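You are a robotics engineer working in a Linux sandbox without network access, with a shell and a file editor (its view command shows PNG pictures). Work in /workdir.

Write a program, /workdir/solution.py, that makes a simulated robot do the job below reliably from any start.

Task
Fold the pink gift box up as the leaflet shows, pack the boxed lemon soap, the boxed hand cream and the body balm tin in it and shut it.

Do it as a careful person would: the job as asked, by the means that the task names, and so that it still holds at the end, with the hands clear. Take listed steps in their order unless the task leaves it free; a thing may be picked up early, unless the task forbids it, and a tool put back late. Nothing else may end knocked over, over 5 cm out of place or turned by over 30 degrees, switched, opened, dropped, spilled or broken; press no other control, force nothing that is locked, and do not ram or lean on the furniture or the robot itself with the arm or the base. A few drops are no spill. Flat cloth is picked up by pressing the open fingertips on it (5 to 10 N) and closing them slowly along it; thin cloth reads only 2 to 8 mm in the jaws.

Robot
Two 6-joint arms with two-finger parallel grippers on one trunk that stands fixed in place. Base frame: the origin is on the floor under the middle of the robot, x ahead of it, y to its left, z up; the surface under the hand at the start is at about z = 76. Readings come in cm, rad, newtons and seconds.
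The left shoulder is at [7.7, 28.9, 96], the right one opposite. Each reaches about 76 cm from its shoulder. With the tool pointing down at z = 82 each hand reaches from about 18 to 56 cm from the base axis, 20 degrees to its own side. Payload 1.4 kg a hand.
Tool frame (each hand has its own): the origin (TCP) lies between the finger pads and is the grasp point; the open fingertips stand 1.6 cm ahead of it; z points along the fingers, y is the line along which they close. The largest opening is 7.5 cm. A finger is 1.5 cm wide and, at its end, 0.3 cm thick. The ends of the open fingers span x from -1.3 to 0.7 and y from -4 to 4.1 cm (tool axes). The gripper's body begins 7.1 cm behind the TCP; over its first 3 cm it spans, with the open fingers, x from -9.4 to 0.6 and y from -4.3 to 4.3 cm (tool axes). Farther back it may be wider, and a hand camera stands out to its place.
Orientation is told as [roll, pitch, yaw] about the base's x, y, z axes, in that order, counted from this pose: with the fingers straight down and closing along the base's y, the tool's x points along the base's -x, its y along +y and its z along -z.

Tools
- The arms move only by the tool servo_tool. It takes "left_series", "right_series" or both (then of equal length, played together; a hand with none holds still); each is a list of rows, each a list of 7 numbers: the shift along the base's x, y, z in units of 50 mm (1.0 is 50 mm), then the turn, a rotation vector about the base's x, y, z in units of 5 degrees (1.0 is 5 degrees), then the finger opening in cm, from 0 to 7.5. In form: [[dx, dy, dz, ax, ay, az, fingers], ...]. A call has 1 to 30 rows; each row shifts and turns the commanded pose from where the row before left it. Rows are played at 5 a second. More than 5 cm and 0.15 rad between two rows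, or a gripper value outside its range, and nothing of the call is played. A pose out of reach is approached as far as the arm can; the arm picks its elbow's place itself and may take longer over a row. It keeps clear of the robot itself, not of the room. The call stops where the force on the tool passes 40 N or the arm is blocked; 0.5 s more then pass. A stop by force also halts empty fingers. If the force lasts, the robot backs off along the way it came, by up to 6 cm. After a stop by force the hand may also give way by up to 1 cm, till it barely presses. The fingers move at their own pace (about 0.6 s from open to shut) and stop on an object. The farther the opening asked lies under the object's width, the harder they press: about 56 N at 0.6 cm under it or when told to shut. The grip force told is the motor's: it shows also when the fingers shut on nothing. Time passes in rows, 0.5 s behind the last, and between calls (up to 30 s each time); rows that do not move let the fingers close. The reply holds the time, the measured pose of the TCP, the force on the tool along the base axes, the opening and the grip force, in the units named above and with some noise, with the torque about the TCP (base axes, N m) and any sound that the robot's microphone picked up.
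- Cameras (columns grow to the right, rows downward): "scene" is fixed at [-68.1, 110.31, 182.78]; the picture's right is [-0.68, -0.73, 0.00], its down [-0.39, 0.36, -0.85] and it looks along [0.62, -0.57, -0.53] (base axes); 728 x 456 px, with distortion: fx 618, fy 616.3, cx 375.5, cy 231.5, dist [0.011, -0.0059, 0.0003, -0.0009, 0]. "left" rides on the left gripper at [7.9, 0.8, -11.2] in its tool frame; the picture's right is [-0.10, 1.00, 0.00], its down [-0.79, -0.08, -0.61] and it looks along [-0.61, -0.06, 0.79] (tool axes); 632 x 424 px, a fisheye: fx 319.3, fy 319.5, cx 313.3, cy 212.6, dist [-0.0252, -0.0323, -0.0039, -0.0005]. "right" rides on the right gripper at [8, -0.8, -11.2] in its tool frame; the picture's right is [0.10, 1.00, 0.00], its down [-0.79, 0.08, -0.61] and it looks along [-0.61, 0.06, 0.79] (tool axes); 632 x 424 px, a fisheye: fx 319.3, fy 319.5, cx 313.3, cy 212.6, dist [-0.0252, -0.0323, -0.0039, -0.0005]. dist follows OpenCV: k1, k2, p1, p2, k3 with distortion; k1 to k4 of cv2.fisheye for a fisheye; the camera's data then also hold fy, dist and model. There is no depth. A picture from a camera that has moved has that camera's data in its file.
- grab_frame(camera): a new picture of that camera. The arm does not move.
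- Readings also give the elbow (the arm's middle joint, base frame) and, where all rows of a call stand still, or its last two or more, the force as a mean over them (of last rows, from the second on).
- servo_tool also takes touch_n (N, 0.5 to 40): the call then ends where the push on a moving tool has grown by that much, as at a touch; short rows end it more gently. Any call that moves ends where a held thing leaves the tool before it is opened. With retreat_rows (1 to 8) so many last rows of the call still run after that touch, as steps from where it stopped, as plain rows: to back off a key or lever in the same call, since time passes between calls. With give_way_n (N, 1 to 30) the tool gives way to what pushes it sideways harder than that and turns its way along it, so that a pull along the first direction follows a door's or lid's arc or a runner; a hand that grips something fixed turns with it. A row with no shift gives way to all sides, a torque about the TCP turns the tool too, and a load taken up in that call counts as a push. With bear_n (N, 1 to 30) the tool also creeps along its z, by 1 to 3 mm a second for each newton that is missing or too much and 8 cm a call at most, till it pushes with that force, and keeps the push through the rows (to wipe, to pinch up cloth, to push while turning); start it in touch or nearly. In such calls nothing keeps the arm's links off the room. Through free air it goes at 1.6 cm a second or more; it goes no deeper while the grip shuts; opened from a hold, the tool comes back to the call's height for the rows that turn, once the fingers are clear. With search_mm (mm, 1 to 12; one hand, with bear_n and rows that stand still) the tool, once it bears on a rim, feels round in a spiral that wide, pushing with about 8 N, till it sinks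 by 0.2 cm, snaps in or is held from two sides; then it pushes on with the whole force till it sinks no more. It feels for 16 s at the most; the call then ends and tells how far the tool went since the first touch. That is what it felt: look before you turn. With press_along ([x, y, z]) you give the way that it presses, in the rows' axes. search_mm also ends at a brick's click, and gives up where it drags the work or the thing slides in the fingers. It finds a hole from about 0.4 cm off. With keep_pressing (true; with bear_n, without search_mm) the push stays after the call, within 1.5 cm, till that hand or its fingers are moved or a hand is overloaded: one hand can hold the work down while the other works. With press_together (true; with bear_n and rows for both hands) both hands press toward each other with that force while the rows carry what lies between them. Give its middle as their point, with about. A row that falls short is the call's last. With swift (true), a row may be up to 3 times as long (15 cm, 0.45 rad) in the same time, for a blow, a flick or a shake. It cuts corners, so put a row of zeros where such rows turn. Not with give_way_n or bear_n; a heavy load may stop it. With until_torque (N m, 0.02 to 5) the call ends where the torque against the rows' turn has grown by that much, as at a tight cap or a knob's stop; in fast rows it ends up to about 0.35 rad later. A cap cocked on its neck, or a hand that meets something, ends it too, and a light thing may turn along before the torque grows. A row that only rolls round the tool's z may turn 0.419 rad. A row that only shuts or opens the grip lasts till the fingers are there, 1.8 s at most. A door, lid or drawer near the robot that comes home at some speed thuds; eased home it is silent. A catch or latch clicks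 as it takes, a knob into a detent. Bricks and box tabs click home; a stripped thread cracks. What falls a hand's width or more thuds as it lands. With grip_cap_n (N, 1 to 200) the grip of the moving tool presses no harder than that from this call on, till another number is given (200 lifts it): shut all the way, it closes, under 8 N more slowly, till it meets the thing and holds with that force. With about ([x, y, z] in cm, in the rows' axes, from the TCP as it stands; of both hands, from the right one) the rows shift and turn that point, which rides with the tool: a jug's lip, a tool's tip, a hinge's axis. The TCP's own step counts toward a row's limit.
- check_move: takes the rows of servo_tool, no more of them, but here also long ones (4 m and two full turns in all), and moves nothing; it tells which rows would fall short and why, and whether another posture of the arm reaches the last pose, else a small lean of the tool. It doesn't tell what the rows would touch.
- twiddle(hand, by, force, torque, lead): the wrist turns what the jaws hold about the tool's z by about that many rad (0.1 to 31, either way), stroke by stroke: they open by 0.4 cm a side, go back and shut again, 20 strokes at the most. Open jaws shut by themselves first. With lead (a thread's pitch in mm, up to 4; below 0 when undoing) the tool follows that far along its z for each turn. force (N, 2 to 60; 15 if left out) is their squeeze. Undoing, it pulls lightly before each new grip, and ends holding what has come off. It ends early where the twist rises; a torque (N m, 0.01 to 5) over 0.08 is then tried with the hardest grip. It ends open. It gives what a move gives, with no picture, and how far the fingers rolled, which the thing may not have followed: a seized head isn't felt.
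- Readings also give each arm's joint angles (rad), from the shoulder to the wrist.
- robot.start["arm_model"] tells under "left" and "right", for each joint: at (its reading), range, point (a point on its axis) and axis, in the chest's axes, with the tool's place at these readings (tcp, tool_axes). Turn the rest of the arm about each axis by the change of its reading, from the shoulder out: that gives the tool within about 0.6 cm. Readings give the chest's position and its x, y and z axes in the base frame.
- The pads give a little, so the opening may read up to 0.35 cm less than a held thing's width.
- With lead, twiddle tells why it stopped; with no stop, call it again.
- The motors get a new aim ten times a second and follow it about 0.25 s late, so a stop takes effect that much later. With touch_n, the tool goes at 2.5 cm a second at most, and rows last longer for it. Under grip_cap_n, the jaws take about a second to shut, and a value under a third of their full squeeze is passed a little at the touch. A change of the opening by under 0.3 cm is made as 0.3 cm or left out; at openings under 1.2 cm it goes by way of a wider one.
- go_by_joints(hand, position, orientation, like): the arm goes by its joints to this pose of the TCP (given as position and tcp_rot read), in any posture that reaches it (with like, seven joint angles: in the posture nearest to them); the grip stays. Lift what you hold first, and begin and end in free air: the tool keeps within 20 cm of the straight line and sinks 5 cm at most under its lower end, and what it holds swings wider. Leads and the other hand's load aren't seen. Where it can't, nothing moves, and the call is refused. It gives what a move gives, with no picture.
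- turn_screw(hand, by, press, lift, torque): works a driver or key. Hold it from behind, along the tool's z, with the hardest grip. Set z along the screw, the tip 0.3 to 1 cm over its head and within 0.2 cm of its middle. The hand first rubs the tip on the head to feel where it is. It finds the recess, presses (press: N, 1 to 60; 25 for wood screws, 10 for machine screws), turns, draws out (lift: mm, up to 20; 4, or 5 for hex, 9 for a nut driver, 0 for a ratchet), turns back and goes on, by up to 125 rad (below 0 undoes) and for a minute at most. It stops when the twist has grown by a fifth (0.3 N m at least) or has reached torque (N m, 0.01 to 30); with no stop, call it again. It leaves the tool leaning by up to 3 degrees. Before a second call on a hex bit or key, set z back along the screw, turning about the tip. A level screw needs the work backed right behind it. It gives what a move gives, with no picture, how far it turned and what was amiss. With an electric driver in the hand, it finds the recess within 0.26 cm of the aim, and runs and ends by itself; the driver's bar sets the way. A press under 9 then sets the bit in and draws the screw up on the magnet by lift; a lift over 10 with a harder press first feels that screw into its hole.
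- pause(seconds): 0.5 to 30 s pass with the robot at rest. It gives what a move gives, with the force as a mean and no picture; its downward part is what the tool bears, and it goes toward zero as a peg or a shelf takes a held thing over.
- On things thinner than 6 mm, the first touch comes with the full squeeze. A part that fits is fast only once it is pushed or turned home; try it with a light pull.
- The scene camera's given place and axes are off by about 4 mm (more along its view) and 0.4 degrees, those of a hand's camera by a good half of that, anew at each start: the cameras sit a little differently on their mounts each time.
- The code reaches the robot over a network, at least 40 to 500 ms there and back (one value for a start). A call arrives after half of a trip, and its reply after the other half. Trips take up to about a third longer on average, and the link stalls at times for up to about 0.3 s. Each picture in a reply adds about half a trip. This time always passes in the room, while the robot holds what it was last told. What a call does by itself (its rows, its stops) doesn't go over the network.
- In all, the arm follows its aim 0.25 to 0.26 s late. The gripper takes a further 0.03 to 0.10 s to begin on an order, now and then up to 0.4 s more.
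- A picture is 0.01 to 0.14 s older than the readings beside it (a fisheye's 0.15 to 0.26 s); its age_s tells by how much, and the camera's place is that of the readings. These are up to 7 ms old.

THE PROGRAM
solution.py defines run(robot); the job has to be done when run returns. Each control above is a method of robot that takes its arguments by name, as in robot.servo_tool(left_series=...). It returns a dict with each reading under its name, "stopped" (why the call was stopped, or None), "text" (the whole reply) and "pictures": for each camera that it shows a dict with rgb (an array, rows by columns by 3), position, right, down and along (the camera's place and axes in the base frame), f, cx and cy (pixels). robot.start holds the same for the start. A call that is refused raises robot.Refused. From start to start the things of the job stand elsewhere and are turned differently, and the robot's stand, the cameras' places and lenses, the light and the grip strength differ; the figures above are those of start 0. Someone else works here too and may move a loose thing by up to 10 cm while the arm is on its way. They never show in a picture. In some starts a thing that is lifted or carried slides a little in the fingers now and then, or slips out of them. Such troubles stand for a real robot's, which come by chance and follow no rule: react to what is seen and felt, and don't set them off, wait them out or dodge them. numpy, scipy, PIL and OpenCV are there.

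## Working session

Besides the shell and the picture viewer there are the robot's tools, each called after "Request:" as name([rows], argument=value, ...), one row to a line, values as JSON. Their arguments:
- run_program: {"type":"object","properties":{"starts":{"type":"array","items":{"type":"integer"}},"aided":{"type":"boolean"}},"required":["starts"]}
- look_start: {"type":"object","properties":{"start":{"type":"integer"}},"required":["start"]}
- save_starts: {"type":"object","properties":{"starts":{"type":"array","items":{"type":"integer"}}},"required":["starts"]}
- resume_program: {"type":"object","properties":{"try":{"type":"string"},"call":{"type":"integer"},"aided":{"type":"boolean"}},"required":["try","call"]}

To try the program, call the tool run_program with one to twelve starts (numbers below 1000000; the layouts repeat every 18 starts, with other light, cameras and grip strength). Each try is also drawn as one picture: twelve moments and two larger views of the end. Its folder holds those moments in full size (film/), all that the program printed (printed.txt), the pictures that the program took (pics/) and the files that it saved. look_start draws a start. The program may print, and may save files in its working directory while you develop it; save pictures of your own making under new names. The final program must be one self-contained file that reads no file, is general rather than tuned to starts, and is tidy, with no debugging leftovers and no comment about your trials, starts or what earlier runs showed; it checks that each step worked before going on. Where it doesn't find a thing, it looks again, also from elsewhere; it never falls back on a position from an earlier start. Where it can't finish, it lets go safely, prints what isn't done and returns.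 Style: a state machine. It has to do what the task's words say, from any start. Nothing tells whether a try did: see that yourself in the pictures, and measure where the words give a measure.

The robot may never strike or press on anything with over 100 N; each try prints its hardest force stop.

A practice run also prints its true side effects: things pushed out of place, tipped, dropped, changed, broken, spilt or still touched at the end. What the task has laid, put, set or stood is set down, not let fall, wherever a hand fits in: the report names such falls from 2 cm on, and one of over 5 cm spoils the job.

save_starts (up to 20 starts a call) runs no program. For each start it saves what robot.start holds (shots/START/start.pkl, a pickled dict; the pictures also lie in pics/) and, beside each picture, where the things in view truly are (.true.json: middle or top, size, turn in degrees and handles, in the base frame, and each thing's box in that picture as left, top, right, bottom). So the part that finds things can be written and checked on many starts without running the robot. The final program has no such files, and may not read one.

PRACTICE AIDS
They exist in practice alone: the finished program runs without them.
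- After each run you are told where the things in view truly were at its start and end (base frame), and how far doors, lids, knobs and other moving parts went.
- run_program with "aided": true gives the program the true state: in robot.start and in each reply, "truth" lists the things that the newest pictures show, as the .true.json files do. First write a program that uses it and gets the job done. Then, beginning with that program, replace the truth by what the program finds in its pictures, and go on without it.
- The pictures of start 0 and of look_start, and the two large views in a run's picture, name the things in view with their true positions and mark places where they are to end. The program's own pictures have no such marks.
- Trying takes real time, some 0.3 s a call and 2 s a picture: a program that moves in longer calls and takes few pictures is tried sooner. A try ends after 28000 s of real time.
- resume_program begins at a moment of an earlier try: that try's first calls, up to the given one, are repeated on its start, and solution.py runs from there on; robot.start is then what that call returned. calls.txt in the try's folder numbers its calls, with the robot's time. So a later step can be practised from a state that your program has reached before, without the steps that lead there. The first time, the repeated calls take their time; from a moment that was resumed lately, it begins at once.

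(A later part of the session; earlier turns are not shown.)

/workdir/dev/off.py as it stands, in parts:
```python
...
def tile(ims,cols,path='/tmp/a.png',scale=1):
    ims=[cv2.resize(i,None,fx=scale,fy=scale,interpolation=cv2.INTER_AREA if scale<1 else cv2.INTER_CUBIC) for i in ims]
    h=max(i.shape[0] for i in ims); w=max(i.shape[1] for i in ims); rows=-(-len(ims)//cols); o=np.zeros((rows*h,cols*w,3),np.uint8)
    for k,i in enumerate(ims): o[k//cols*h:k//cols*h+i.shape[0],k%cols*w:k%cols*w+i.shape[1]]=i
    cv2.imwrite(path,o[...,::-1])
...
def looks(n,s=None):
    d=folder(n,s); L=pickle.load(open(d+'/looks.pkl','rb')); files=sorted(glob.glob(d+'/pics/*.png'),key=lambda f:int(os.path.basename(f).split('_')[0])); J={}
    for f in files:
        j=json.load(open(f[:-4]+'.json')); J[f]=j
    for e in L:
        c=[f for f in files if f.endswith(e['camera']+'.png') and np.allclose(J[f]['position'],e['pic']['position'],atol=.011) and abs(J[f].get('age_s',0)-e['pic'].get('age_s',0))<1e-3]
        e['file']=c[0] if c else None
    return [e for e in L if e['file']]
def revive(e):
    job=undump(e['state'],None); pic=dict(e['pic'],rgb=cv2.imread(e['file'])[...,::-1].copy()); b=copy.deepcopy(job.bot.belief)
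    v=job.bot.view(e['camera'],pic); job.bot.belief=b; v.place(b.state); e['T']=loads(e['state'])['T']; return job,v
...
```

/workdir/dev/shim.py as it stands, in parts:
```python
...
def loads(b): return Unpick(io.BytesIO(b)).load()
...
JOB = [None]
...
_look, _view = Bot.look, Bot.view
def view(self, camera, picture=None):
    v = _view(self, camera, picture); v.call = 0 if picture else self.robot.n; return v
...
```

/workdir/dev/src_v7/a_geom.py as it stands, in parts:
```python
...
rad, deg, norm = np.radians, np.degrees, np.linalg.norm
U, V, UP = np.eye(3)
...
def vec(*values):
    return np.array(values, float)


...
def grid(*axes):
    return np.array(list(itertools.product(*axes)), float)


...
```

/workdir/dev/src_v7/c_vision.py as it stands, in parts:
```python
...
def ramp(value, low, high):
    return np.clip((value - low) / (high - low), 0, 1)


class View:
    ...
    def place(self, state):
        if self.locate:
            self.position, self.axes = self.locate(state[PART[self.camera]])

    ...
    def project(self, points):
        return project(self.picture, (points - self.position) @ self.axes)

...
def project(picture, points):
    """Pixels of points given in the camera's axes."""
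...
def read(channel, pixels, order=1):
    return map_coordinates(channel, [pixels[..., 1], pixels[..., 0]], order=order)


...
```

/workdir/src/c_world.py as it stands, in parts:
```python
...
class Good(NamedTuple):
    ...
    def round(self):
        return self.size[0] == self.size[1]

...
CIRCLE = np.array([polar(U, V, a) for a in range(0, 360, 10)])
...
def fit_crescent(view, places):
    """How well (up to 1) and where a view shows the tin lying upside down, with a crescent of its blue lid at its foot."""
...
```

```bash
cd /workdir; cat src/c_world.py
```

```text
# ---------------------------------------------------------------- the leaflet and the goods

DRAWINGS = ((-14.8, 5.5, 3.2), (-2.3, 5.2, 3.6), (12.8, 4.6, 3.4), (-14.8, 14.5, 2), (-4.7, 14.3, 2), (6, 14, 2.2),
            (15.8, 14, 2.3), (-14.8, 23.2, 1.8), (-5, 23.2, 1.8), (5.3, 23.2, 1.8), (15.3, 23.6, 2))


def on_easel(spots):
    """Points of the leaflet (across, up its slope) from the middle of its easel."""
    return np.c_[.48 * spots[:, 1] - 9.65, -spots[:, 0], .88 * spots[:, 1]]


def find_leaflet(views):
    """Balls that cover the leaflet and the foot of its easel, found by its pink drawings; None if it is not seen."""
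    spots = grid(np.arange(-20, 20.1, 1), np.arange(1, 28, 1.14))
    outside = np.min([norm(spots - (a, b), axis=1) - r for a, b, r in DRAWINGS], axis=0)
    weights = (outside < 0) / (outside < 0).sum() - (outside > 2) / (outside > 2).sum()
    pose, score = search(views, on_easel(spots), weights, vec(44, 50, 0), (18, 22, rad(30)))
    if score < .4:
        return None
    points = np.vstack([on_easel(grid(np.linspace(-21, 21, 22), np.linspace(0, 30, 16))),
                        grid(np.linspace(-9.6, 9.6, 11), [-21], [0])])
    return balls(points @ rz(pose[2]).T + vec(*pose[:2], TABLE), .8)


class Good(NamedTuple):
    """A thing to pack: its size, the hues and least saturation of its coloured part, and where that part begins."""
    name: str
    size: tuple
    hues: tuple
    saturation: float
    coloured_from: float = 0.

    @property
    def round(self):
        return self.size[0] == self.size[1]

    def placed(self, points, pose):
        """Its points for a pose: x, y and z of its foot as if it lay flat, its turn, and then any pitch and roll."""
        half = self.size[2] / 2 * UP
        return (points - half) @ attitude(pose).T + half + pose[:3]

    def outline(self, pose, lowest=0.):
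        """Points along its upper and lower rim."""
        rim = CIRCLE if self.round else grid((-1, 0, 1), (-1, 0, 1), [0])
        return self.placed(np.vstack([rim * self.size / 2 + z * UP for z in (lowest, self.size[2])]), pose)

    def balls(self, pose):
        across = (np.linspace(-s / 2 + 1, s / 2 - 1, int(s / 1.2)) for s in self.size[:2])
        points = grid(*across, [self.size[2] - 1])
        return balls(self.placed(points[norm(points[:, :2], axis=1) < (1.8 if self.round else 9)], pose), 1.1)


def attitude(pose):
    return rz(pose[3]) @ ry(pose[4]) @ rx(pose[5]) if is_tipped(pose) else rz(pose[3])


def is_tipped(pose):
    return len(pose) > 4


CREAM = Good('hand cream', (11.5, 3, 2.6), (85, 170), .17)
SOAP = Good('lemon soap', (7.5, 4.8, 2.6), (37, 62), .45)
TIN = Good('body balm tin', (5.2, 5.2, 2.4), (195, 235), .28, 1.4)
GOODS = (CREAM, TIN, SOAP)
CIRCLE = np.array([polar(U, V, a) for a in range(0, 360, 10)])
COMPASS = CIRCLE[:, :2]
MOST_MISFIT = .37


class Patch(NamedTuple):
    """A patch of colour in a view: how far it reaches in each direction in which its end is seen."""
    view: View
    middle: np.ndarray
    directions: np.ndarray
    reach: np.ndarray


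def patches(view, good):
    """The patches of a good's colour, each without and with the paler pixels that a glare may have made."""
    hue, saturation, value = np.moveaxis(cv2.cvtColor(cv2.GaussianBlur(view.rgb, (0, 0), .7), cv2.COLOR_RGB2HSV), 2, 0)
    hued = (hue > good.hues[0]) & (hue < good.hues[1]) & (value > 22)
    plain, pale = hued & (saturation > good.saturation), hued & (value > 120) & (saturation > good.saturation / 5)
    found = []
    for mask in (plain, plain | pale):
        mask = cv2.morphologyEx(mask.astype(np.uint8), cv2.MORPH_OPEN, np.ones((2, 2), np.uint8), anchor=(0, 0))
        labels = cv2.connectedComponents(cv2.morphologyEx(mask, cv2.MORPH_CLOSE, np.ones((7, 7), np.uint8)))[1]
        for label in np.flatnonzero(np.bincount(labels[plain & (labels > 0)]) >= 45):
            pixels = np.argwhere(labels == label)[:, ::-1]
            along = pixels @ COMPASS.T
            seen = read(view.clear, pixels[along.argmax(0)] + 2 * COMPASS, 0) > 0
            found.append(Patch(view, pixels.mean(0), COMPASS[seen], along.max(0)[seen] + .5))
    return [patch for patch in found if len(patch.reach) >= 16]


def misfits(pose, good, seen):
    """How far (cm) a good at some pose reaches beyond these patches, in each of their directions."""
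    points = good.outline(pose, good.coloured_from)
    return np.concatenate([((p.view.project(points) @ p.directions.T).max(0) - p.reach)
                           * norm(pose[:3] - p.view.position) / p.view.picture['f'] for p in seen])


def best_fit(good, seen, starts, height, pull):
    """The pose that fills the patches best, with its foot within some heights, and its misfit."""
    limits = np.outer((-1, 1), (np.inf,) * 4 + (1.7,) * (len(starts[0]) - 4))
    limits[:, 2] = height
    fits = [least_squares(lambda pose: np.r_[misfits(pose, good, seen), pull * (pose[2] - start[2])], start,
                          bounds=limits, loss='soft_l1', f_scale=.3, max_nfev=20) for start in starts]
    pose = min(fits, key=lambda fit: fit.cost).x
    return pose, np.sqrt(np.mean(misfits(pose, good, seen) ** 2))


def fit_good(good, seen, start, height):
    """Fit a good that lies flat, with its foot at about some height."""
    starts = [vec(*start[:2], height, a) for a in rad([0] if good.round else [0, 60, 120])]
    return best_fit(good, seen, starts, (height - .8, height + .5), 2)


def fit_fallen(good, seen, start):
    """Fit a good that may lie anyhow. It counts as flat on the table unless another pose fits far better."""
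    on_table = fit_good(good, seen, start, TABLE + .3)
    if on_table[1] < MOST_MISFIT:
        return on_table
    angles = rad(grid((0, 60, 120), (-35, 0, 35, 85), (0, 70)))
    pose, misfit = best_fit(good, seen, [vec(*start[:2], TABLE + 1.5, *a) for a in angles], (TABLE - .4, TABLE + 6), 0)
    if misfit > on_table[1] / 2:
        return on_table
    if good is CREAM:
        pose[5] = wrap(4 * pose[5]) / 4
    level = abs(pose[4]) < .15 and abs(pose[5]) < (1 if good is CREAM else .2)
    return (pose[:4] if level else pose), misfit


def find_good(good, views, around, radius, height=None):
    """The pose of a good near some place, or None; unless the height at which it lies is known, that takes two views."""
    def spot(patch):
        return patch.view.floor_point(patch.middle, (height or TABLE + 1) + .8 * good.size[2])

    def fit(seen, start):
        return fit_good(good, seen, start, height) if height else fit_fallen(good, seen, start)

    seen = [patch for view in views for patch in patches(view, good) if norm(spot(patch)[:2] - around[:2]) < radius]
    fits = [(*fit([patch], spot(patch)), patch) for patch in seen]
    fits = [(pose, misfit, patch) for pose, misfit, patch in fits if misfit < MOST_MISFIT]
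    if not fits:
        return None
    best = min(fits, key=lambda fit: fit[1] + .01 * norm(fit[0][:2] - around[:2]) + .005 * norm(fit[0][:3] - fit[2].view.position))[0]
    same = {patch.view: patch for pose, _, patch in sorted(fits, key=lambda fit: (not is_tipped(fit[0]), -fit[1]))
            if norm(pose[:2] - best[:2]) < (3 if height else 5) and patch.view.locate}
    if len(same) > 1:
        return fit(list(same.values()), best)[0]
    return best if height else None


def fit_crescent(view, places):
    """How well (up to 1) and where a view shows the tin lying upside down, with a crescent of its blue lid at its foot."""
    blue = ramp((view.rgb[..., 2] - view.rgb[..., 0]) / view.light, .04, .12)
    toward = unit((view.position - places) * (U + V))
    lid, beside, bottom = (np.mean([read(blue, view.project(places + out * toward @ rz(angle) + up * UP))
                                    for angle in rad(range(-60, 61, 15))], axis=0) for out, up in ((2.6, .5), (3.1, 0), (2, 2.4)))
    score = lid - beside - bottom
    return score.max(), places[score > score.max() - .1].mean(0)


def find_upturned_tin(views, around, radius, height=None):
    """The pose of the tin if it lies upside down near some place, or None; as for any good, that may take two views."""
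    steps = np.arange(-radius, radius, .25)
    places = grid(around[0] + steps, around[1] + steps, [height or TABLE + .3])
    found = [place for score, place in (fit_crescent(view, places) for view in views) if score > .25]
    same = max(([other for other in found if norm(other - place) < 1.3] for place in found), key=len, default=[])
    return np.r_[np.mean(same, axis=0), 0] if len(same) >= (1 if height else 2) else None
```

```bash
cd /workdir; cat src/c_vision.py | head -120; cat /tmp/o.py; cat dev/off.py; cat dev/x_flip.py
```

```text
# ---------------------------------------------------------------- pictures

def camera_pose(picture):
    a, _, b = np.linalg.svd(np.array([picture['right'], picture['down'], picture['along']]).T)
    return np.array(picture['position'], float), a @ b


def white_balance(picture):
    """Channel gains that make the light, colourless surfaces of a picture grey."""
    rgb = cv2.blur(picture['rgb'], (5, 5)).reshape(-1, 3) + 1.
    grey = rgb[(np.ptp(rgb, axis=1) < .2 * rgb.max(1)) & (rgb.min(1) > 70) & (rgb.max(1) < 245)]
    return 1 / np.median(grey / grey.mean(1, keepdims=True), axis=0) if len(grey) > 500 else np.ones(3)


def ramp(value, low, high):
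    return np.clip((value - low) / (high - low), 0, 1)


class View:
    """A picture with its camera's pose, its colour channels and what the robot hides of it."""

    def __init__(self, camera, picture, gains, hiding, locate=None):
        self.camera, self.picture, self.hiding, self.locate = camera, picture, hiding, locate
        self.position, self.axes = camera_pose(picture)
        self.rgb = picture['rgb'].astype(np.float32) * gains.astype(np.float32)
        self.light = self.rgb.sum(2) + 15
        self.red = self.rgb[..., 0] - self.rgb[..., 1]
        blue = cv2.GaussianBlur(self.rgb[..., 2] - self.rgb[..., 1], (0, 0), 1) / self.light
        self.pink = ramp(self.red / self.light, .035, .075) * ramp(blue, -.05, -.02)
        self.clear = np.zeros(self.light.shape, np.uint8)
        self.clear[3:-3, 3:-3] = 1

    def place(self, state):
        if self.locate:
            self.position, self.axes = self.locate(state[PART[self.camera]])

    def pose_slopes(self, state):
        """How the camera shifts and turns with each of its errors."""
        errors = state[PART[self.camera]]
        poses = [self.locate(errors + step) for step in 1e-4 * np.eye(len(errors))]
        return np.array([np.r_[p - self.position, rotvec(R @ self.axes.T)] for p, R in poses]).T / 1e-4

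    def blank_out(self, tip, R, opening):
        """Leave out the fisheye's dark corners and the hand that carries it."""
        rows, columns = np.indices(self.clear.shape)
        self.clear[np.hypot(columns - self.picture['cx'], rows - self.picture['cy']) > .98 * self.picture['f']] = 0
        finger = ([(-.54, 0, 0), (.67, 0, 0), (.67, .27, 0), (-2.8, 0, -3), (.9, .66, -3)],
                  [(-2.8, 0, -3), (.9, 0, -3), (.9, .66, -3), (-9, 0, -6.5), (1, 2, -6.5), (1, 0, -8), (1, 2, -8)])
        parts = [(np.array(p) + opening / 2 * V) * [1, s, 1] for p in finger for s in (-1, 1)]
        parts.append(np.array([(x, y, z) for x in (-9, .7) for y in (-4.8, 0, 4.8) for z in (-7.5, -14)]))
        mask = np.zeros_like(self.clear)
        for part in parts:
            cv2.fillConvexPoly(mask, cv2.convexHull(self.project(part @ R.T + tip).astype(np.int32)), 1)
        self.clear[cv2.dilate(mask, np.ones((11, 11), np.uint8)) > 0] = 0

    def project(self, points):
        return project(self.picture, (points - self.position) @ self.axes)

    def floor_point(self, pixel, height):
        """The point at this height that shows at a pixel."""
        x, y = (pixel - [self.picture['cx'], self.picture['cy']]) / self.picture['f']
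        ray = self.axes @ vec(x, y, np.hypot(x, y) / np.tan(np.hypot(x, y) + 1e-9) if self.locate else 1)
        return self.position + ray * (height - self.position[2]) / min(ray[2], -.05)

    def slope(self, points, normals):
        """How fast each point's picture moves along its normal as the point moves along x, y, z."""
        at = self.project(points)
        return np.stack([((self.project(points + .01 * d) - at) * normals).sum(1) * 100 for d in np.eye(3)], 1)

    def sees(self, points):
        """Whether points are in the picture, with no part of the robot before them."""
        rays = points - self.position
        seen = (read(self.clear, self.project(points), 0) > 0) & (unit(rays) @ self.axes[:, 2] > .4)
        near, far = (np.sort((PLATE - self.position)[:, None] / (rays + 1e-9), axis=0)[k] for k in (0, 1))
        seen &= np.maximum(near.max(1), 0) > np.minimum(far.min(1), 1)
        for ball in self.hiding:
            middle = ball[:3] - self.position
            along = np.clip(rays @ middle / (rays ** 2).sum(1), 0, 1)
            seen &= norm(along[:, None] * rays - middle, axis=1) > ball[3]
        return seen


def project(picture, points):
    """Pixels of points given in the camera's axes."""
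    k, (x, y, z) = picture['dist'], np.moveaxis(points, -1, 0)
    if picture['model'] == 'fisheye':
        r = np.maximum(np.hypot(x, y), 1e-9)
        angle = np.arctan2(r, z)
        t = np.minimum(angle, 1.25) ** 2
        gain = angle * (1 + t * (k[0] + t * (k[1] + t * (k[2] + t * k[3])))) / r
        x, y = x * gain, y * gain
    else:
        x, y = x / np.maximum(z, 1e-3), y / np.maximum(z, 1e-3)
        t = np.minimum(x * x + y * y, 2)
        gain = 1 + t * (k[0] + t * (k[1] + t * k[4]))
        x, y = (x * gain + 2 * k[2] * x * y + k[3] * (t + 2 * x * x),
                y * gain + 2 * k[3] * x * y + k[2] * (t + 2 * y * y))
    return np.stack([picture['cx'] + picture['f'] * x, picture['cy'] + picture['fy'] * y], -1)


def read(channel, pixels, order=1):
    return map_coordinates(channel, [pixels[..., 1], pixels[..., 0]], order=order)


def search(views, points, weights, around, spans):
    """The x, y and turn within these spans at which a thing's points (z from the table) are the pinkest."""
    reach = np.ceil(np.abs(points[:, :2]).max() * 1.42 + max(spans[:2]))
    across = np.arange(-reach, reach + 1)
    levels, level = np.unique(np.round(points[:, 2]), return_inverse=True)
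    space = np.stack(np.meshgrid(across + around[0], across + around[1], levels + TABLE, indexing='ij'), -1)
    cells = space.reshape(-1, 3)
    votes = sum((2 * read(v.pink, v.project(cells)) - 1) * v.sees(cells) for v in views).reshape(space.shape[:3])
    shifts = np.array(list(itertools.product(*(range(-int(s), int(s) + 1) for s in spans[:2]))))
    found = []
    for angle in around[2] + np.arange(-spans[2], spans[2] + .01, rad(3)):
        at = np.round((points @ rz(angle).T)[:, :2] + reach).astype(int) + shifts[:, None]
        scores = votes[at[..., 0], at[..., 1], level] @ weights
        found.append((scores.max() / np.abs(weights).sum(), *(around[:2] + shifts[scores.argmax()]), angle))
exec(open('/workdir/dev/off.py').read())
ims=[]
for e in looks(121,1113):
    if e['camera']=='scene' or e['call']>190: continue
    c=vec(*loads(e['state'])['T']['body balm tin']['centre'])
    job,v=revive(e); JOB[0]=job; _look(job.bot,v); v.place(job.bot.belief.state)
    u=v.project(c); d=norm(v.position-c)
    if not(0<u[0]<632 and 0<u[1]<424) or d>34: continue
    steps=np.arange(-13,13,.25); sc,p=fit_crescent(v,grid(c[0]+steps,c[1]+steps,[76.3]))
    im=cv2.resize(cv2.getRectSubPix(v.picture['rgb'],(150,150),(float(u[0]),float(u[1]))),(240,240)); cv2.putText(im,f'{e["call"]}{e["camera"][0]} {sc:.2f} {(p-c)[:2].round(1)}',(2,14),0,.5,(255,255,0),1); ims.append(im)
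tile(ims[:30],6)
"""offline replay of logged looks"""
import glob,os,json
exec(''.join(open(f).read() for f in sorted(glob.glob('/workdir/src/*.py'))+['/workdir/dev/shim.py']))
Bot.look,Bot.view=_look,_view
Fit.shows=_shows; Job.note_good=_note; find_leaflet=_leaf
def tile(ims,cols,path='/tmp/a.png',scale=1):
    ims=[cv2.resize(i,None,fx=scale,fy=scale,interpolation=cv2.INTER_AREA if scale<1 else cv2.INTER_CUBIC) for i in ims]
    h=max(i.shape[0] for i in ims); w=max(i.shape[1] for i in ims); rows=-(-len(ims)//cols); o=np.zeros((rows*h,cols*w,3),np.uint8)
    for k,i in enumerate(ims): o[k//cols*h:k//cols*h+i.shape[0],k%cols*w:k%cols*w+i.shape[1]]=i
    cv2.imwrite(path,o[...,::-1])
def folder(n,s=None): return sorted(glob.glob(f'/workdir/runs/{n:03d}_start{"*" if s is None else s}'))[0]
def looks(n,s=None):
    d=folder(n,s); L=pickle.load(open(d+'/looks.pkl','rb')); files=sorted(glob.glob(d+'/pics/*.png'),key=lambda f:int(os.path.basename(f).split('_')[0])); J={}
    for f in files:
        j=json.load(open(f[:-4]+'.json')); J[f]=j
    for e in L:
        c=[f for f in files if f.endswith(e['camera']+'.png') and np.allclose(J[f]['position'],e['pic']['position'],atol=.011) and abs(J[f].get('age_s',0)-e['pic'].get('age_s',0))<1e-3]
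        e['file']=c[0] if c else None
    return [e for e in L if e['file']]
def revive(e):
    job=undump(e['state'],None); pic=dict(e['pic'],rgb=cv2.imread(e['file'])[...,::-1].copy()); b=copy.deepcopy(job.bot.belief)
    v=job.bot.view(e['camera'],pic); job.bot.belief=b; v.place(b.state); e['T']=loads(e['state'])['T']; return job,v
def truth_box(T,default=None,fresh=None):
    st=np.zeros(BOX_SIZE) if default is None else default.state.copy()
    for n,t in T.items():
        if 'now' in t and n in BLANK.names: st[crease_index(n)]=rad(t['now'])
    st[:3]=*T['']['centre'][:2],wrap(rad(T['']['yaw']-180)); x0=st[:3].copy()
    P=[(BLANK.names.index(n or 'base'),t['centre']) for n,t in T.items() if n in ('','front wall','wall top','back wall','lid','near side','far side') and (fresh is None or n in fresh or n=='')]
    def f(x):
        st[:3]=x; st[3]=rad(T['']['tilt']); R,t=Box(st).frames()
        return np.concatenate([(R[i]@np.r_[(lambda o:(o.min(0)+o.max(0))/2)(BLANK.panels[BLANK.names[i]][3]),0]+t[i]-c)[:2] for i,c in P]+[[(x[2]-x0[2])*3]])
    f(least_squares(f,x0).x); return Box(st)
def draw(v,belief,text=''):
    v.place(belief.state); im=v.picture['rgb'].copy(); im[v.clear==0]//=2; E=Edges(v,belief.box)
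    if len(E.point):
        sh,f=find_edges(v,E.pixel,E.normal,np.full(len(E.point),3.),E.strip,E.lined)
        for p,f,g,l in zip(E.pixel,f,f&(abs(sh)<1.5),E.lined): cv2.circle(im,(int(p[0]*8),int(p[1]*8)),12,(0,255,255*int(l)) if g else (255,255,0) if f else (255,0,0),-1,cv2.LINE_AA,3)
    cv2.putText(im,text,(5,20),0,.6,(255,255,0),2); return im
def run(robot):
    tap = Tap(robot); pics = {}
    for c in (SCENE, *HANDS): pics[c] = tap.grab_frame(camera=c)['pictures'][c]
    tap.start = dict(tap.pause(seconds=.5), pictures=pics)
    job = JOB[0] = Job(tap); bot = job.bot; so = sys.stdout; sys.stdout = open('log.txt', 'w', buffering=1)
    try:
        for a in bot.arms: a.opening = SHUT; a.renew_order()
        bot.belief.reset(POSE, true_pose(tap), (.5, .5, .02))
        known = {'front wall': 89, 'wall top': 86, 'inner wall': 93, 'back wall': 39, 'lid': 0, 'flap': 57}
        for n in BLANK.names[1:]: bot.belief.expect(n, tap.T[n]['now'] if n in tap.T else known.get(n, 89), 1.5)
        bot.things['leaflet'] = balls(np.vstack([on_easel(grid(np.linspace(-21, 21, 22), np.linspace(0, 30, 16))), grid(np.linspace(-9.6, 9.6, 11), [-21], [0])]) @ rz(rad(-7)).T + vec(43, 53.7, TABLE), .8)
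        for g, p in ((SOAP, (57.7, 16.4, 77, rad(88))), (CREAM, (56.7, 2.4, 77, rad(88))), (TIN, (55.9, -10.1, 77, 0))): job.note_good(g, vec(*p))
        job.mark_strip(); t = tap.T['boxed hand cream']; job.note_good(CREAM, vec(*t['centre'][:2], 76.3, rad(t['yaw'])))
        job.packed.add(CREAM); job.known.discard(TIN); del bot.things[TIN.name]; job.goods[TIN] = vec(49, -9, 84)
        for arm in bot.arms:
            s = SIDE[arm.name]; bot.other(arm).park()
            own = [job.look_from(arm, *arm.overview(*p), OPEN) for p in OVERVIEWS]; own = [v for v in own if v]
            bot.belief.measure(PART[arm.name][SEAT], *fit_seat([v.picture for v in own], arm.seat))
        job.state, job.interrupted, job.wings_fresh = State.RECOVER, State.PACK, True
        job.run(); print('END', job.state.name, angles(tap))
    finally:
        pickle.dump(tap.log, open('looks.pkl', 'wb')); sys.stdout.close(); sys.stdout = so; print(os.popen("grep -E 'good|TEXT|Setback|Stopped|END' log.txt | tail -30").read())
import os
```

```bash
cd /workdir; cat src/h_job.py
```

```text
# ---------------------------------------------------------------- the job

class State(enum.Enum):
    SURVEY = 'the box and the things around it are found'
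    SIDES = 'the sides are up'
    EARS = 'the ears are turned in'
    FRONT_WALL = 'the front wall is rolled over the ears and locked'
    BACK_WALL = 'the back wall is up'
    WINGS = 'the wings of the lid are turned in'
    FLAP = 'the flap of the lid is turned in'
    PACK = 'the goods are packed'
    LID = 'the lid is shut'
    RECOVER = 'the hands have let go'
    DONE = 'the hands are clear'


class GiveUp(Exception):
    """A step has been tried too often."""


SIDE_STATIONS = {FAR: (32.5, -7, 0), NEAR: (38.5, -8, 0)}
EAR_STATION, FRONT_STATION, LID_STATION = (33.5, -10.4, 0), (32.5, -10.4, 0), (33, -7, 0)
WING_STATION, FLAP_STATION, SHUT_STATION, ASIDE_STATION = (34, -2, -36), (33, -2, -3), (33, -8, 0), (32, 15, -5)
SURVEY_POSES = ((35, 6, 93, 0, 25, 0), (33, 6, 87, -80, 0, -10), (31, 4, 84, 20, -5, -25))
LEAFLET_POSES = (((27, 24, 98), 35, 15), ((24, 16, 100), 45, 30), ((24, 30, 100), 15, 30))
GOODS_POSES = ((40, 8, 92, 30), (42, 22, 92, 25), (34, 14, 100, 20), (28, 8, 95, 0))
STUDY_ANGLES = ((-60, 20, 0), (0, 25, 0), (60, 20, 0), (0, 0, 0), (-60, 40, 0), (60, 40, 0), (0, 45, 0))
# How the creases may stand when a step has been broken off.
HALF_DONE = {
    State.SIDES: [{side_name(su): a} for su in (FAR, NEAR) for a in (5, 25, 50, 85)],
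    State.EARS: [{ear_name(su, sv): a} for su in (FAR, NEAR) for sv in (FRONT, BACK) for a in (0, 45, 88)],
    State.FRONT_WALL: [dict(zip(FRONT_PANELS, a)) for a in ((0, 3, 6), (18, 5, 15), (28, 12, 45), (50, 12, 72), (60, 40, 70), (90, 78, 102))],
    State.BACK_WALL: [{'back wall': a, 'lid': 0} for a in (2, 20, 40)],
    State.WINGS: [{wing_name(su): a} for su in (FAR, NEAR) for a in (0, 45, 90)],
    State.FLAP: [{'flap': a} for a in (0, 30, 55)],
    State.LID: [dict(zip(LID_PANELS, a)) for a in ((40, 0, 55), (50, 25, 60), (52, 54, 70), (85, 70, 70), (90, 90, 90))]}


def pose_distance(a, b):
    return norm((a - b) * (1, 1, 25))


class Job:
    """The state machine. Each state does one piece of work, looks at the result and names the next state."""

    def __init__(self, robot):
        self.bot, self.tries, self.goods = Bot(robot), collections.Counter(), {}
        self.state, self.interrupted, self.moves, self.wings_fresh = State.SURVEY, None, 0, False
        self.known, self.packed, self.upturned, self.grasps = set(), set(), set(), []

    def run(self):
        work = {State.SURVEY: self.survey, State.SIDES: self.raise_sides, State.EARS: self.turn_ears,
                State.FRONT_WALL: self.fold_front, State.BACK_WALL: self.raise_back, State.WINGS: self.turn_wings,
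                State.FLAP: self.turn_flap, State.PACK: self.pack, State.LID: self.shut, State.RECOVER: self.recover}
        try:
            while self.state is not State.DONE:
                try:
                    self.state = work[self.state]()
                except (Setback, self.bot.robot.Refused) as trouble:
                    print(f'Setback: {trouble}.')
                    self.count('recovering', most=25)
                    self.interrupted = self.interrupted if self.state is State.RECOVER else self.state
                    self.state = State.RECOVER
        except GiveUp as reason:
            steps = list(State)[:-2]
            first = steps.index(self.interrupted if self.state is State.RECOVER else self.state)
            print(f'Stopped: {reason}. Not done: ' + '; '.join(step.value for step in steps[first:]) + '.')
        self.let_go()

    @property
    def box(self):
        return self.bot.box

    def count(self, *what, most):
        self.tries[what] += 1
        if self.tries[what] > most:
            raise GiveUp(' '.join(map(str, what)) + f' was tried {most} times')

    # ------------------------------------------------------------ looking around

    def look_from(self, arm, tip, R, opening, guesses=()):
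        """A view from a pose in the base frame, or None if the arm has no room there."""
        if not arm.flies_to_look(tip, R, opening):
            return None
        view = self.bot.view(arm.name)
        view.fit = self.bot.look(view, *guesses)
        return view

    def survey(self):
        bot = self.bot
        self.count('finding the box', most=3)
        pictures = bot.robot.start['pictures'] if self.tries['finding the box',] == 1 else {}
        views = [bot.view(camera, pictures.get(camera)) for camera in (SCENE, *HANDS)]
        bot.belief.reset(POSE, bot.seek(views, vec(35, 0, 0), (16, 24, rad(48))), (3, 3, .1))
        for view in views[1:]:
            bot.look(view)
        self.find_leaflet(views)
        for arm in bot.arms:
            s, y = SIDE[arm.name], np.clip(self.box.place[1] - 4, -8, 2)
            bot.other(arm).park()
            own = [self.look_from(arm, (x, y + s * side, z), hand(s * yaw, lean_u, s * lean_v), OPEN)
                   for x, side, z, yaw, lean_u, lean_v in SURVEY_POSES]
            own = [view for view in own if view]
            if not any(view.fit.sound for view in own):
                raise Setback(f'the {arm.name} camera does not find the box')
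            bot.belief.measure(PART[arm.name][SEAT], *fit_seat([view.picture for view in own], arm.seat))
            views += own
        for good in GOODS:
            self.find_good(good, views)
        self.mark_strip()
        return State.SIDES

    def find_leaflet(self, views):
        for tip, yaw, lean in LEAFLET_POSES:
            view = self.look_from(self.bot.left, tip, rz(rad(yaw)) @ hand(0, lean), SHUT)
            views = views + [view] * bool(view)
            leaflet = find_leaflet(views)
            if leaflet is not None:
                self.bot.things['leaflet'] = leaflet
                return

    def note_good(self, good, pose):
        """Note where a good has been seen; one that was not seen counts as lost, though the arms still avoid its place."""
        self.known.discard(good)
        if pose is not None:
            self.known.add(good)
            self.goods[good], self.bot.things[good.name] = pose, good.balls(pose)
        return good in self.known

    def find_good(self, good, views):
        """Find a good in these views or, failing that, in new ones from here and there."""
        bot, around = self.bot, self.goods.get(good, vec(55, -3))
        for view in views:
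            view.place(bot.belief.state)
        if self.note_good(good, find_good(good, views, around, 32, TABLE + .8)):
            return True
        for (x, y, z, lean), arm in itertools.product(GOODS_POSES, bot.arms[::-1]):
            bot.other(arm).park()
            view = self.look_from(arm, (x, SIDE[arm.name] * y - 4, z), hand(0, lean), SHUT)
            if view and self.note_good(good, find_good(good, [view], around, 45, TABLE + .8)):
                return True
        return False

    def mark_strip(self):
        """The goods lie in a row on a wooden strip, with tall things behind it."""
        places = np.array([pose[:3] * (U + V) for pose in self.goods.values()])
        if len(places) > 1:
            along = np.linalg.svd(places - places.mean(0))[2][0]
            axes = np.array([np.cross(along, UP) * np.sign(along[1]), along, UP])
            middle, length = places.mean(0) + TABLE * UP, np.arange(-19, 19.1, 2)
            self.bot.things['strip'] = balls(grid((-3, 0, 3), length, [.5]) @ axes + middle, .6)
            behind = np.vstack([grid([6.5], length, np.arange(1, 9, 2)), grid([9], length, np.arange(9, 17, 2))])
            self.bot.things['behind'] = balls(behind @ axes + middle, .8)

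    def look_at_box(self, guesses):
        """Look the box over from several sides until two views agree with what is believed, then look at what is in doubt."""
        bot, agreed = self.bot, 0
        for pose, arm in itertools.product(OVERVIEWS, bot.arms):
            if agreed < 2:
                bot.other(arm).park()
                view = self.look_from(arm, *arm.overview(*pose), SHUT, guesses)
                agreed += bool(view and view.fit.sound)
        if not agreed:
            views = [bot.view(camera) for camera in (SCENE, *HANDS)]
            bot.belief.reset(POSE, bot.seek(views, vec(35, -5, 0), (18, 26, rad(60))), (3, 3, .1))
            raise Setback('the box is not seen')
        for arm in bot.arms:
            if bot.doubted:
                bot.other(arm).park()
                bot.doubted = None if arm.looks_at(bot.doubted, guesses) else bot.doubted
        bot.doubted = None

    # ------------------------------------------------------------ placing the box

    def clearance(self, pose, tilt=0., nudge=0.):
        """The gap between the box at some pose and the things around it, if the strip with the goods gave way by a nudge."""
        card = Box(np.r_[pose, rad(tilt), self.box.state[4:]]).surface(rims=True)
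        things = np.vstack([TRUNK, *(b + vec(nudge * (name not in ('leaflet', 'behind')), 0, 0, 0) for name, b in self.bot.things.items())])
        things = things[norm(things[:, :2] - pose[:2], axis=1) < 38]
        return (cdist(card, things[:, :3]) - things[:, 3]).min()

    def station(self, wanted, routines, leeway=2.5, tilt=0.):
        """A pose near the wanted one with room for some routines, or at least for the first; None if the box may stay."""
        here, standing = self.box.state[POSE], self.standing_sides()
        wanted, enough = vec(*wanted[:2], rad(wanted[2]) if standing else here[2]), .2 - .3 * self.moves

        def roomy(pose, slack, count=None):
            return self.bot.can(lambda bot: [routine(bot) for routine in routines[:count]], pose, slack)

        if self.moves > 4 or pose_distance(here, wanted) < leeway + self.moves and roomy(here, enough):
            return None
        offsets = grid(np.arange(-6, 6.1), np.arange(-10, 10.1, 2), rad([0, -5, 5, -10, 10]) if standing else [0])
        poses = wanted + sorted(offsets, key=lambda offset: pose_distance(offset, 0))
        for count, slack, nudge in ((None, .9, 0), (None, .4, 0), (1, .9, 0), (1, .4, 0), (1, .4, 1.5), (1, .4, 2.5), (1, 0, 3.2)):
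            nudge *= bool(standing)
            if count and roomy(here, min(slack - .1, enough), count):
                return None
            on_the_way = min(slack, self.clearance(here, tilt, nudge) - .3)
            for pose in itertools.islice((pose for pose in poses if self.clearance(pose, tilt, nudge) > slack), 100):
                if roomy(pose, slack, count) and all(self.clearance(p, tilt, nudge) > on_the_way for p in np.linspace(here, pose, 5)[1:-1]):
                    off = pose_distance(here, pose)
                    return None if off < .7 or off < leeway + self.moves and roomy(here, enough, count) else pose
        if roomy(here, -.5, 1):
            return None
        raise GiveUp('there is no place at which the arms have room')

    def standing_sides(self):
        return [su for su in (NEAR, FAR) if self.box[side_name(su)] > 70]

    def moved_for(self, wanted, routines, leeway=2.5):
        """Move the box if some routines need that, and tell whether it did."""
        pose, bot = self.station(wanted, routines, leeway), self.bot
        self.moves = 0 if pose is None else self.moves + 1
        if pose is None:
            return False
        self.count('moving the box', most=30)
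        if bot.left.hold == 'side':
            release_side(bot.left)
        here, standing = self.box.state[POSE], self.standing_sides()
        if standing:
            holds = [(side_arm(bot, su).name, su) for su in standing] + [(side_arm(bot, -su).name, su) for su in standing]
            move, ways = carry_box, [(*hold, here + part * (pose - here)) for part in (1, .5, .25) for hold in holds]
        else:
            travel = np.r_[(pose - here)[:2], 0] / .7
            travel *= min(1, 12 / norm(travel))
            middle = np.clip(-.3 * travel @ self.box.axes[:, 0], -4, 4)
            hands = HANDS if self.box.world(-5 * V)[1] + .2 * travel[1] > 0 else HANDS[::-1]
            move, ways = drag_blank, list(itertools.product(hands, np.linspace(middle, 7, 4), [travel]))
        possible = (way for slack in (.6, 0, -.8) for way in ways if bot.can(lambda b: move(b, *way), here, slack))
        move(bot, *next(possible, ways[0]))
        return True

    # ------------------------------------------------------------ folding

    def raise_sides(self):
        todo = [su for su in (FAR, NEAR) if self.box[side_name(su)] < 81]
        if not todo:
            return State.EARS
        su = todo[0]
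        name = side_name(su)
        bends, lifts = self.tries['loosening the', name], self.tries['lifting the', name]
        loose = bends > lifts and self.box[name] > (7 if bends > lifts + 1 else 11)
        steps = [('loosening the', loosen_far_side if su == FAR else loosen_near_side),
                 ('lifting the', functools.partial(lift_side, su=su)),
                 ('creasing the', functools.partial(crease_side, su=su, extra=3 * self.tries['creasing the', name]))]
        steps = steps[2 if self.box[name] > 30 else int(loose):]
        if not self.moved_for(SIDE_STATIONS[su], [step for _, step in steps], 4 if len(steps) == 3 else 20):
            self.count(steps[0][0], name, most=6)
            steps[0][1](self.bot)
        return State.SIDES

    def ears_to_turn(self, ends):
        return [(su, sv) for sv in ends for su in (NEAR, FAR)
                if not 83 < self.box[ear_name(su, sv)] < 98 and self.tries['turning the', ear_name(su, sv)] < 3]

    def turn_ear(self, bot, su, sv):
        angle = bot.box[ear_name(su, sv)]
        turn_ear(bot, su, sv, 151 if angle < 60 else 60 if angle > 98 else 160)

    def turn_ears(self):
        todo = self.ears_to_turn((FRONT, BACK))
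        if not todo:
            return State.FRONT_WALL
        if not self.moved_for(EAR_STATION, [functools.partial(self.turn_ear, su=su, sv=sv) for su, sv in todo], 3):
            self.count('turning the', ear_name(*todo[0]), most=3)
            self.turn_ear(self.bot, *todo[0])
        return State.EARS

    def fold_front(self):
        wall, bend = self.box['front wall'], inner_bend(self.box)
        if wall > 82 and bend > 160:
            if self.tries['level_wall_top',]:
                return State.BACK_WALL
            steps = (level_wall_top,)
        elif wall > 15 and bend > 30:
            steps = (roll_front,)
        else:
            steps = (loosen_front, prefold_front, roll_front)[int(on_inner_wall(wall, bend, INNER_WALL, 0)[2] > 1.3):]
        if not self.moved_for(FRONT_STATION, steps, 2.5 if len(steps) == 3 else 20):
            self.count(steps[0].__name__, most=5)
            steps[0](self.bot)
        return State.FRONT_WALL

    def raise_back(self):
        if self.box['back wall'] > 28:
            return State.WINGS
        ears = self.ears_to_turn([BACK])
        if ears:
            self.count('turning the', ear_name(*ears[0]), most=3)
            self.turn_ear(self.bot, *ears[0])
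        elif not self.moved_for(LID_STATION, [raise_lid]):
            self.count('raising the back wall', most=4)
            raise_lid(self.bot)
        return State.BACK_WALL

    def turn_wings(self):
        """The box is tipped up for this, so that the lid stands steeply enough for the right hand."""
        todo = [su for su in (NEAR, FAR) if self.box[wing_name(su)] < 84]
        if not todo:
            self.wings_fresh = True
            return State.FLAP
        tilt = np.clip(58 - self.box['back wall'] - self.box['lid'], 0, 16)
        pose = self.station(WING_STATION, [lambda bot: (hold_tray(bot, bot.box.state[POSE], tilt), fold_wing(bot, todo[0]))], 6, tilt)
        if pose is not None or self.box['base'] < tilt - 10 or self.bot.left.hold != 'side':
            self.bot.right.park()
            hold_tray(self.bot, self.box.state[POSE] if pose is None else pose, tilt)
        self.count('turning the', wing_name(todo[0]), most=5)
        fold_wing(self.bot, todo[0])
        return State.WINGS

    def turn_flap(self):
        if self.box['flap'] > 42 and self.box['base'] < 5:
            self.bot.right.park()
            if self.bot.left.hold:
                release_side(self.bot.left)
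            return State.PACK
        pose = self.station(FLAP_STATION, [lambda bot: (hold_tray(bot), fold_flap(bot))], 3)
        if pose is not None or self.box['base'] > 5 or self.bot.left.hold != 'side':
            self.bot.right.park()
            hold_tray(self.bot, self.box.state[POSE] if pose is None else pose)
        self.count('turning the flap', most=4)
        fold_flap(self.bot)
        return State.FLAP

    # ------------------------------------------------------------ packing and shutting

    def pack(self):
        bot, todo = self.bot, [good for good in GOODS if good not in self.packed]
        if not todo:
            return State.LID
        good = todo[0]
        self.count('packing the', good.name, most=12)
        if not (good in self.known or self.study_good(good) or self.find_good(good, [bot.view(camera) for camera in HANDS])):
            if self.moved_aside():
                return State.PACK
            raise Setback(f'the {good.name} is not seen')
        pose = self.goods[good]
        inside = not is_tipped(pose) and on_free_floor(self.box, good, pose)
        settled = inside and (at_own_spot(self.box, good, pose) or len(todo) == 1 or self.tries['packing the', good.name] > 6)
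        grasp = None if settled else plan_grasp(bot, good, pose, tried=self.grasps)
        if grasp:
            self.grasps.append(grasp)
            self.fetch(good, grasp)
        elif inside:
            self.packed.add(good)
        elif not (under_lid(self.box, good, pose) and self.moved_aside()):
            self.shift_good(good, pose)
        return State.PACK

    def moved_aside(self):
        """Move the box, whose raised lid may cover a good, and tell whether it did. Goods in it are then looked for anew."""
        places = {good: self.box.local(pose[:3]) for good, pose in self.goods.items()}
        inside = {good: at for good, at in places.items() if np.abs(at[:2]).max() < SIDE_CREASE}
        self.known, self.packed = self.known - set(inside), set()
        for good in inside:
            self.bot.things.pop(good.name, None)
        moved = self.moved_for(ASIDE_STATION, [lambda bot: carry_box(bot, LEFT, NEAR, bot.box.state[POSE])], 4)
        self.goods.update({good: self.box.world(at) for good, at in inside.items()})
        return moved

    def shift_good(self, good, pose):
        """Slide a good that no hand can take to where one can."""
        self.known.discard(good)
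        if distance_from_arms(pose) > 48 and not is_tipped(pose):
            self.see_good(draw_nearer(self.bot, good, pose), good, pose, 10, TABLE + .7)
        else:
            slide_free(self.bot, good, pose)

    def fetch(self, good, grasp):
        """Hover over a good and, if it is still there, take it to its spot."""
        bot, arm, before = self.bot, grasp.arm, self.goods[good]
        bot.other(arm).park()
        arm.fly(*raised(in_box_axes(self.box, grasp.tip, grasp.R), 5)[:2], opening=min(OPEN, good.size[1] + 3))
        if not is_tipped(before):
            if not self.see_good(arm, good, before, 14, before[2]) or norm((self.goods[good] - before)[:2]) > 1.5:
                self.known.discard(good)
                return
            grasp = plan_grasp(bot, good, self.goods[good], grasp)
        if grasp:
            self.known.discard(good)
            try:
                pack_good(bot, good, self.goods[good], grasp)
            finally:
                self.goods[good] = self.box.world(arm.where())
            self.see_good(arm, good, self.goods[good], 8, TABLE + .3)

    def see_good(self, arm, good, around, radius, height):
        """Look for a good from where an arm is."""
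        view = self.bot.view(arm.name)
        self.bot.look(view)
        find = find_upturned_tin if good in self.upturned else functools.partial(find_good, good)
        return self.note_good(good, find([view], around, radius, height))

    def views_of(self, place):
        """Views of a place from one side after another."""
        for arm, angles in itertools.product(self.bot.arms[::1 if place[1] > 0 else -1], STUDY_ANGLES):
            self.bot.other(arm).park()
            view = self.look_from(arm, place - hand(*angles) @ vec(4, 0, 12), hand(*angles), SHUT)
            if view:
                yield view

    def study_good(self, good):
        """Look from three sides, or else six, at where a good was lost, since it may have fallen and may lie anyhow."""
        if good not in self.goods:
            return False
        place, views = vec(*self.goods[good][:2], TABLE + 2), []
        further = self.views_of(place)
        for _ in range(2):
            views += itertools.islice(further, 3)
            for view in views:
                view.place(self.bot.belief.state)
            pose = find_upturned_tin(views, place, 13) if good is TIN else None
            self.upturned = self.upturned - {good} if pose is None else self.upturned | {good}
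            if self.note_good(good, find_good(good, views, place, 13) if pose is None else pose):
                return True
        return False

    def shut(self):
        if lid_is_down(self.box):
            self.count('checking the lid', most=6)
            return State.DONE if lid_stays_shut(self.bot) else State.LID
        for good in GOODS:
            self.bot.things.pop(good.name, None)
        if self.box['lid'] < 35 and not self.wings_fresh:  # a lid that did not come over may have caught on a wing
            for su in (NEAR, FAR):
                self.bot.belief.expect(wing_name(su), 80, 8)
            return State.WINGS
        if not self.moved_for(SHUT_STATION, [shut_lid], 7):
            self.count('shutting the lid', most=4)
            self.wings_fresh = False
            shut_lid(self.bot)
        return State.LID

    # ------------------------------------------------------------ letting go

    def let_go(self):
        """Set down what the hands hold, open them, and take them away from the box."""
        for arm in self.bot.arms[::-1]:
            for step in (self.put_back, self.set_down, self.open_fingers, self.draw_back, Arm.park):
                try:
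                    step(arm)
                except (Setback, self.bot.robot.Refused) as trouble:
                    print(f'While letting go: {trouble}.')

    def put_back(self, arm):
        """Take a good that is still in the fingers back over the place from which it came."""
        if len(arm.load) and arm.width > 2 and norm((arm.where() - arm.grasp.at)[:2]) > 2:
            arm.rise(CARRY_HEIGHT)
            arm.fly(vec(*arm.grasp.at[:2], CARRY_HEIGHT), arm.grasp.R, floor=CARRY_HEIGHT - 1)

    def set_down(self, arm):
        at, R = arm.pose()
        if arm.hold == 'side' and at[2] > arm.grasp.at[2] + .8:
            self.bot.belief.expect('base', 0, .2)
            arm.move(arm.grasp)
        elif len(arm.load) and arm.width > 2:
            arm.move(Goal(vec(*at[:2], arm.grasp.at[2]), R), speed=1)
        elif arm.give.any():
            arm.move(Goal(at, R))

    def open_fingers(self, arm):
        arm.load = arm.load[:0]
        if arm.width > .1 and arm.where()[2] < 25 or arm.cap < FULL_GRIP:
            arm.grip(min(OPEN, arm.width + 2))

    def draw_back(self, arm):
        """Draw the fingers back along themselves, or else straight up, until they are above the box and clear of it."""
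        arm.hold = None
        for _ in range(4):
            at, R = arm.pose()
            if at[2] > 8 and arm.room(arm.links(), arm.opening, self.bot.obstacles(arm)) > 1.5:
                return
            back, fixtures = at - 3 * R[:, 2] + UP, self.bot.fixtures()
            free = arm.gap(arm.solve(back, R)[0], arm.opening, fixtures) > 1
            arm.move(Goal(back if free else at + 3 * UP, R))

    def recover(self):
        self.let_go()
        if self.interrupted is not State.SURVEY:
            self.bot.belief.loosen(2, 6, 6)
            self.look_at_box(HALF_DONE.get(self.interrupted, ()))
        return self.interrupted


def run(robot):
    Job(robot).run()
```

```bash
cd /workdir; export OMP_NUM_THREADS=1; cat > /tmp/o2.py <<'EOF'
exec(open('/workdir/dev/off.py').read())
def disc(view, places):
    grey = (1-view.pink) * ramp(np.ptp(view.rgb,axis=2)/view.light, .06, .03) * view.clear
    inner = np.mean([read(grey, view.project(places + 2.1*c + 2.4*UP)) for c in CIRCLE[::3]], axis=0)
    outer = np.mean([read(view.pink, view.project(places + 3.2*c + 2.4*UP)) for c in CIRCLE[::3]], axis=0)
    score = inner + outer - 1
    return score.max(), places[score > score.max() - .1].mean(0)
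ims=[]
for e in looks(121,1113):
    if e['camera']=='scene' or e['call']>230: continue
    c=vec(*loads(e['state'])['T']['body balm tin']['centre'])
    job,v=revive(e); JOB[0]=job; _look(job.bot,v); v.place(job.bot.belief.state)
    u=v.project(c); d=norm(v.position-c)
    if not(0<u[0]<632 and 0<u[1]<424) or d>34: continue
    steps=np.arange(-13,13,.25); P=grid(c[0]+steps,c[1]+steps,[76.3]); sc,p=disc(v,P); s2,_=fit_crescent(v,P)
    im=cv2.resize(cv2.getRectSubPix(v.picture['rgb'],(150,150),(float(u[0]),float(u[1]))),(240,240)); cv2.putText(im,f'{e["call"]}{e["camera"][0]} {sc:.2f} {(p-c)[:2].round(1)} {s2:.2f}',(2,14),0,.5,(255,255,0),1); ims.append(im)
tile(ims[:30],6)
EOF
time python3 /tmp/o2.py
```

```text
real	0m18.183s
user	0m17.383s
sys	0m0.154s
```

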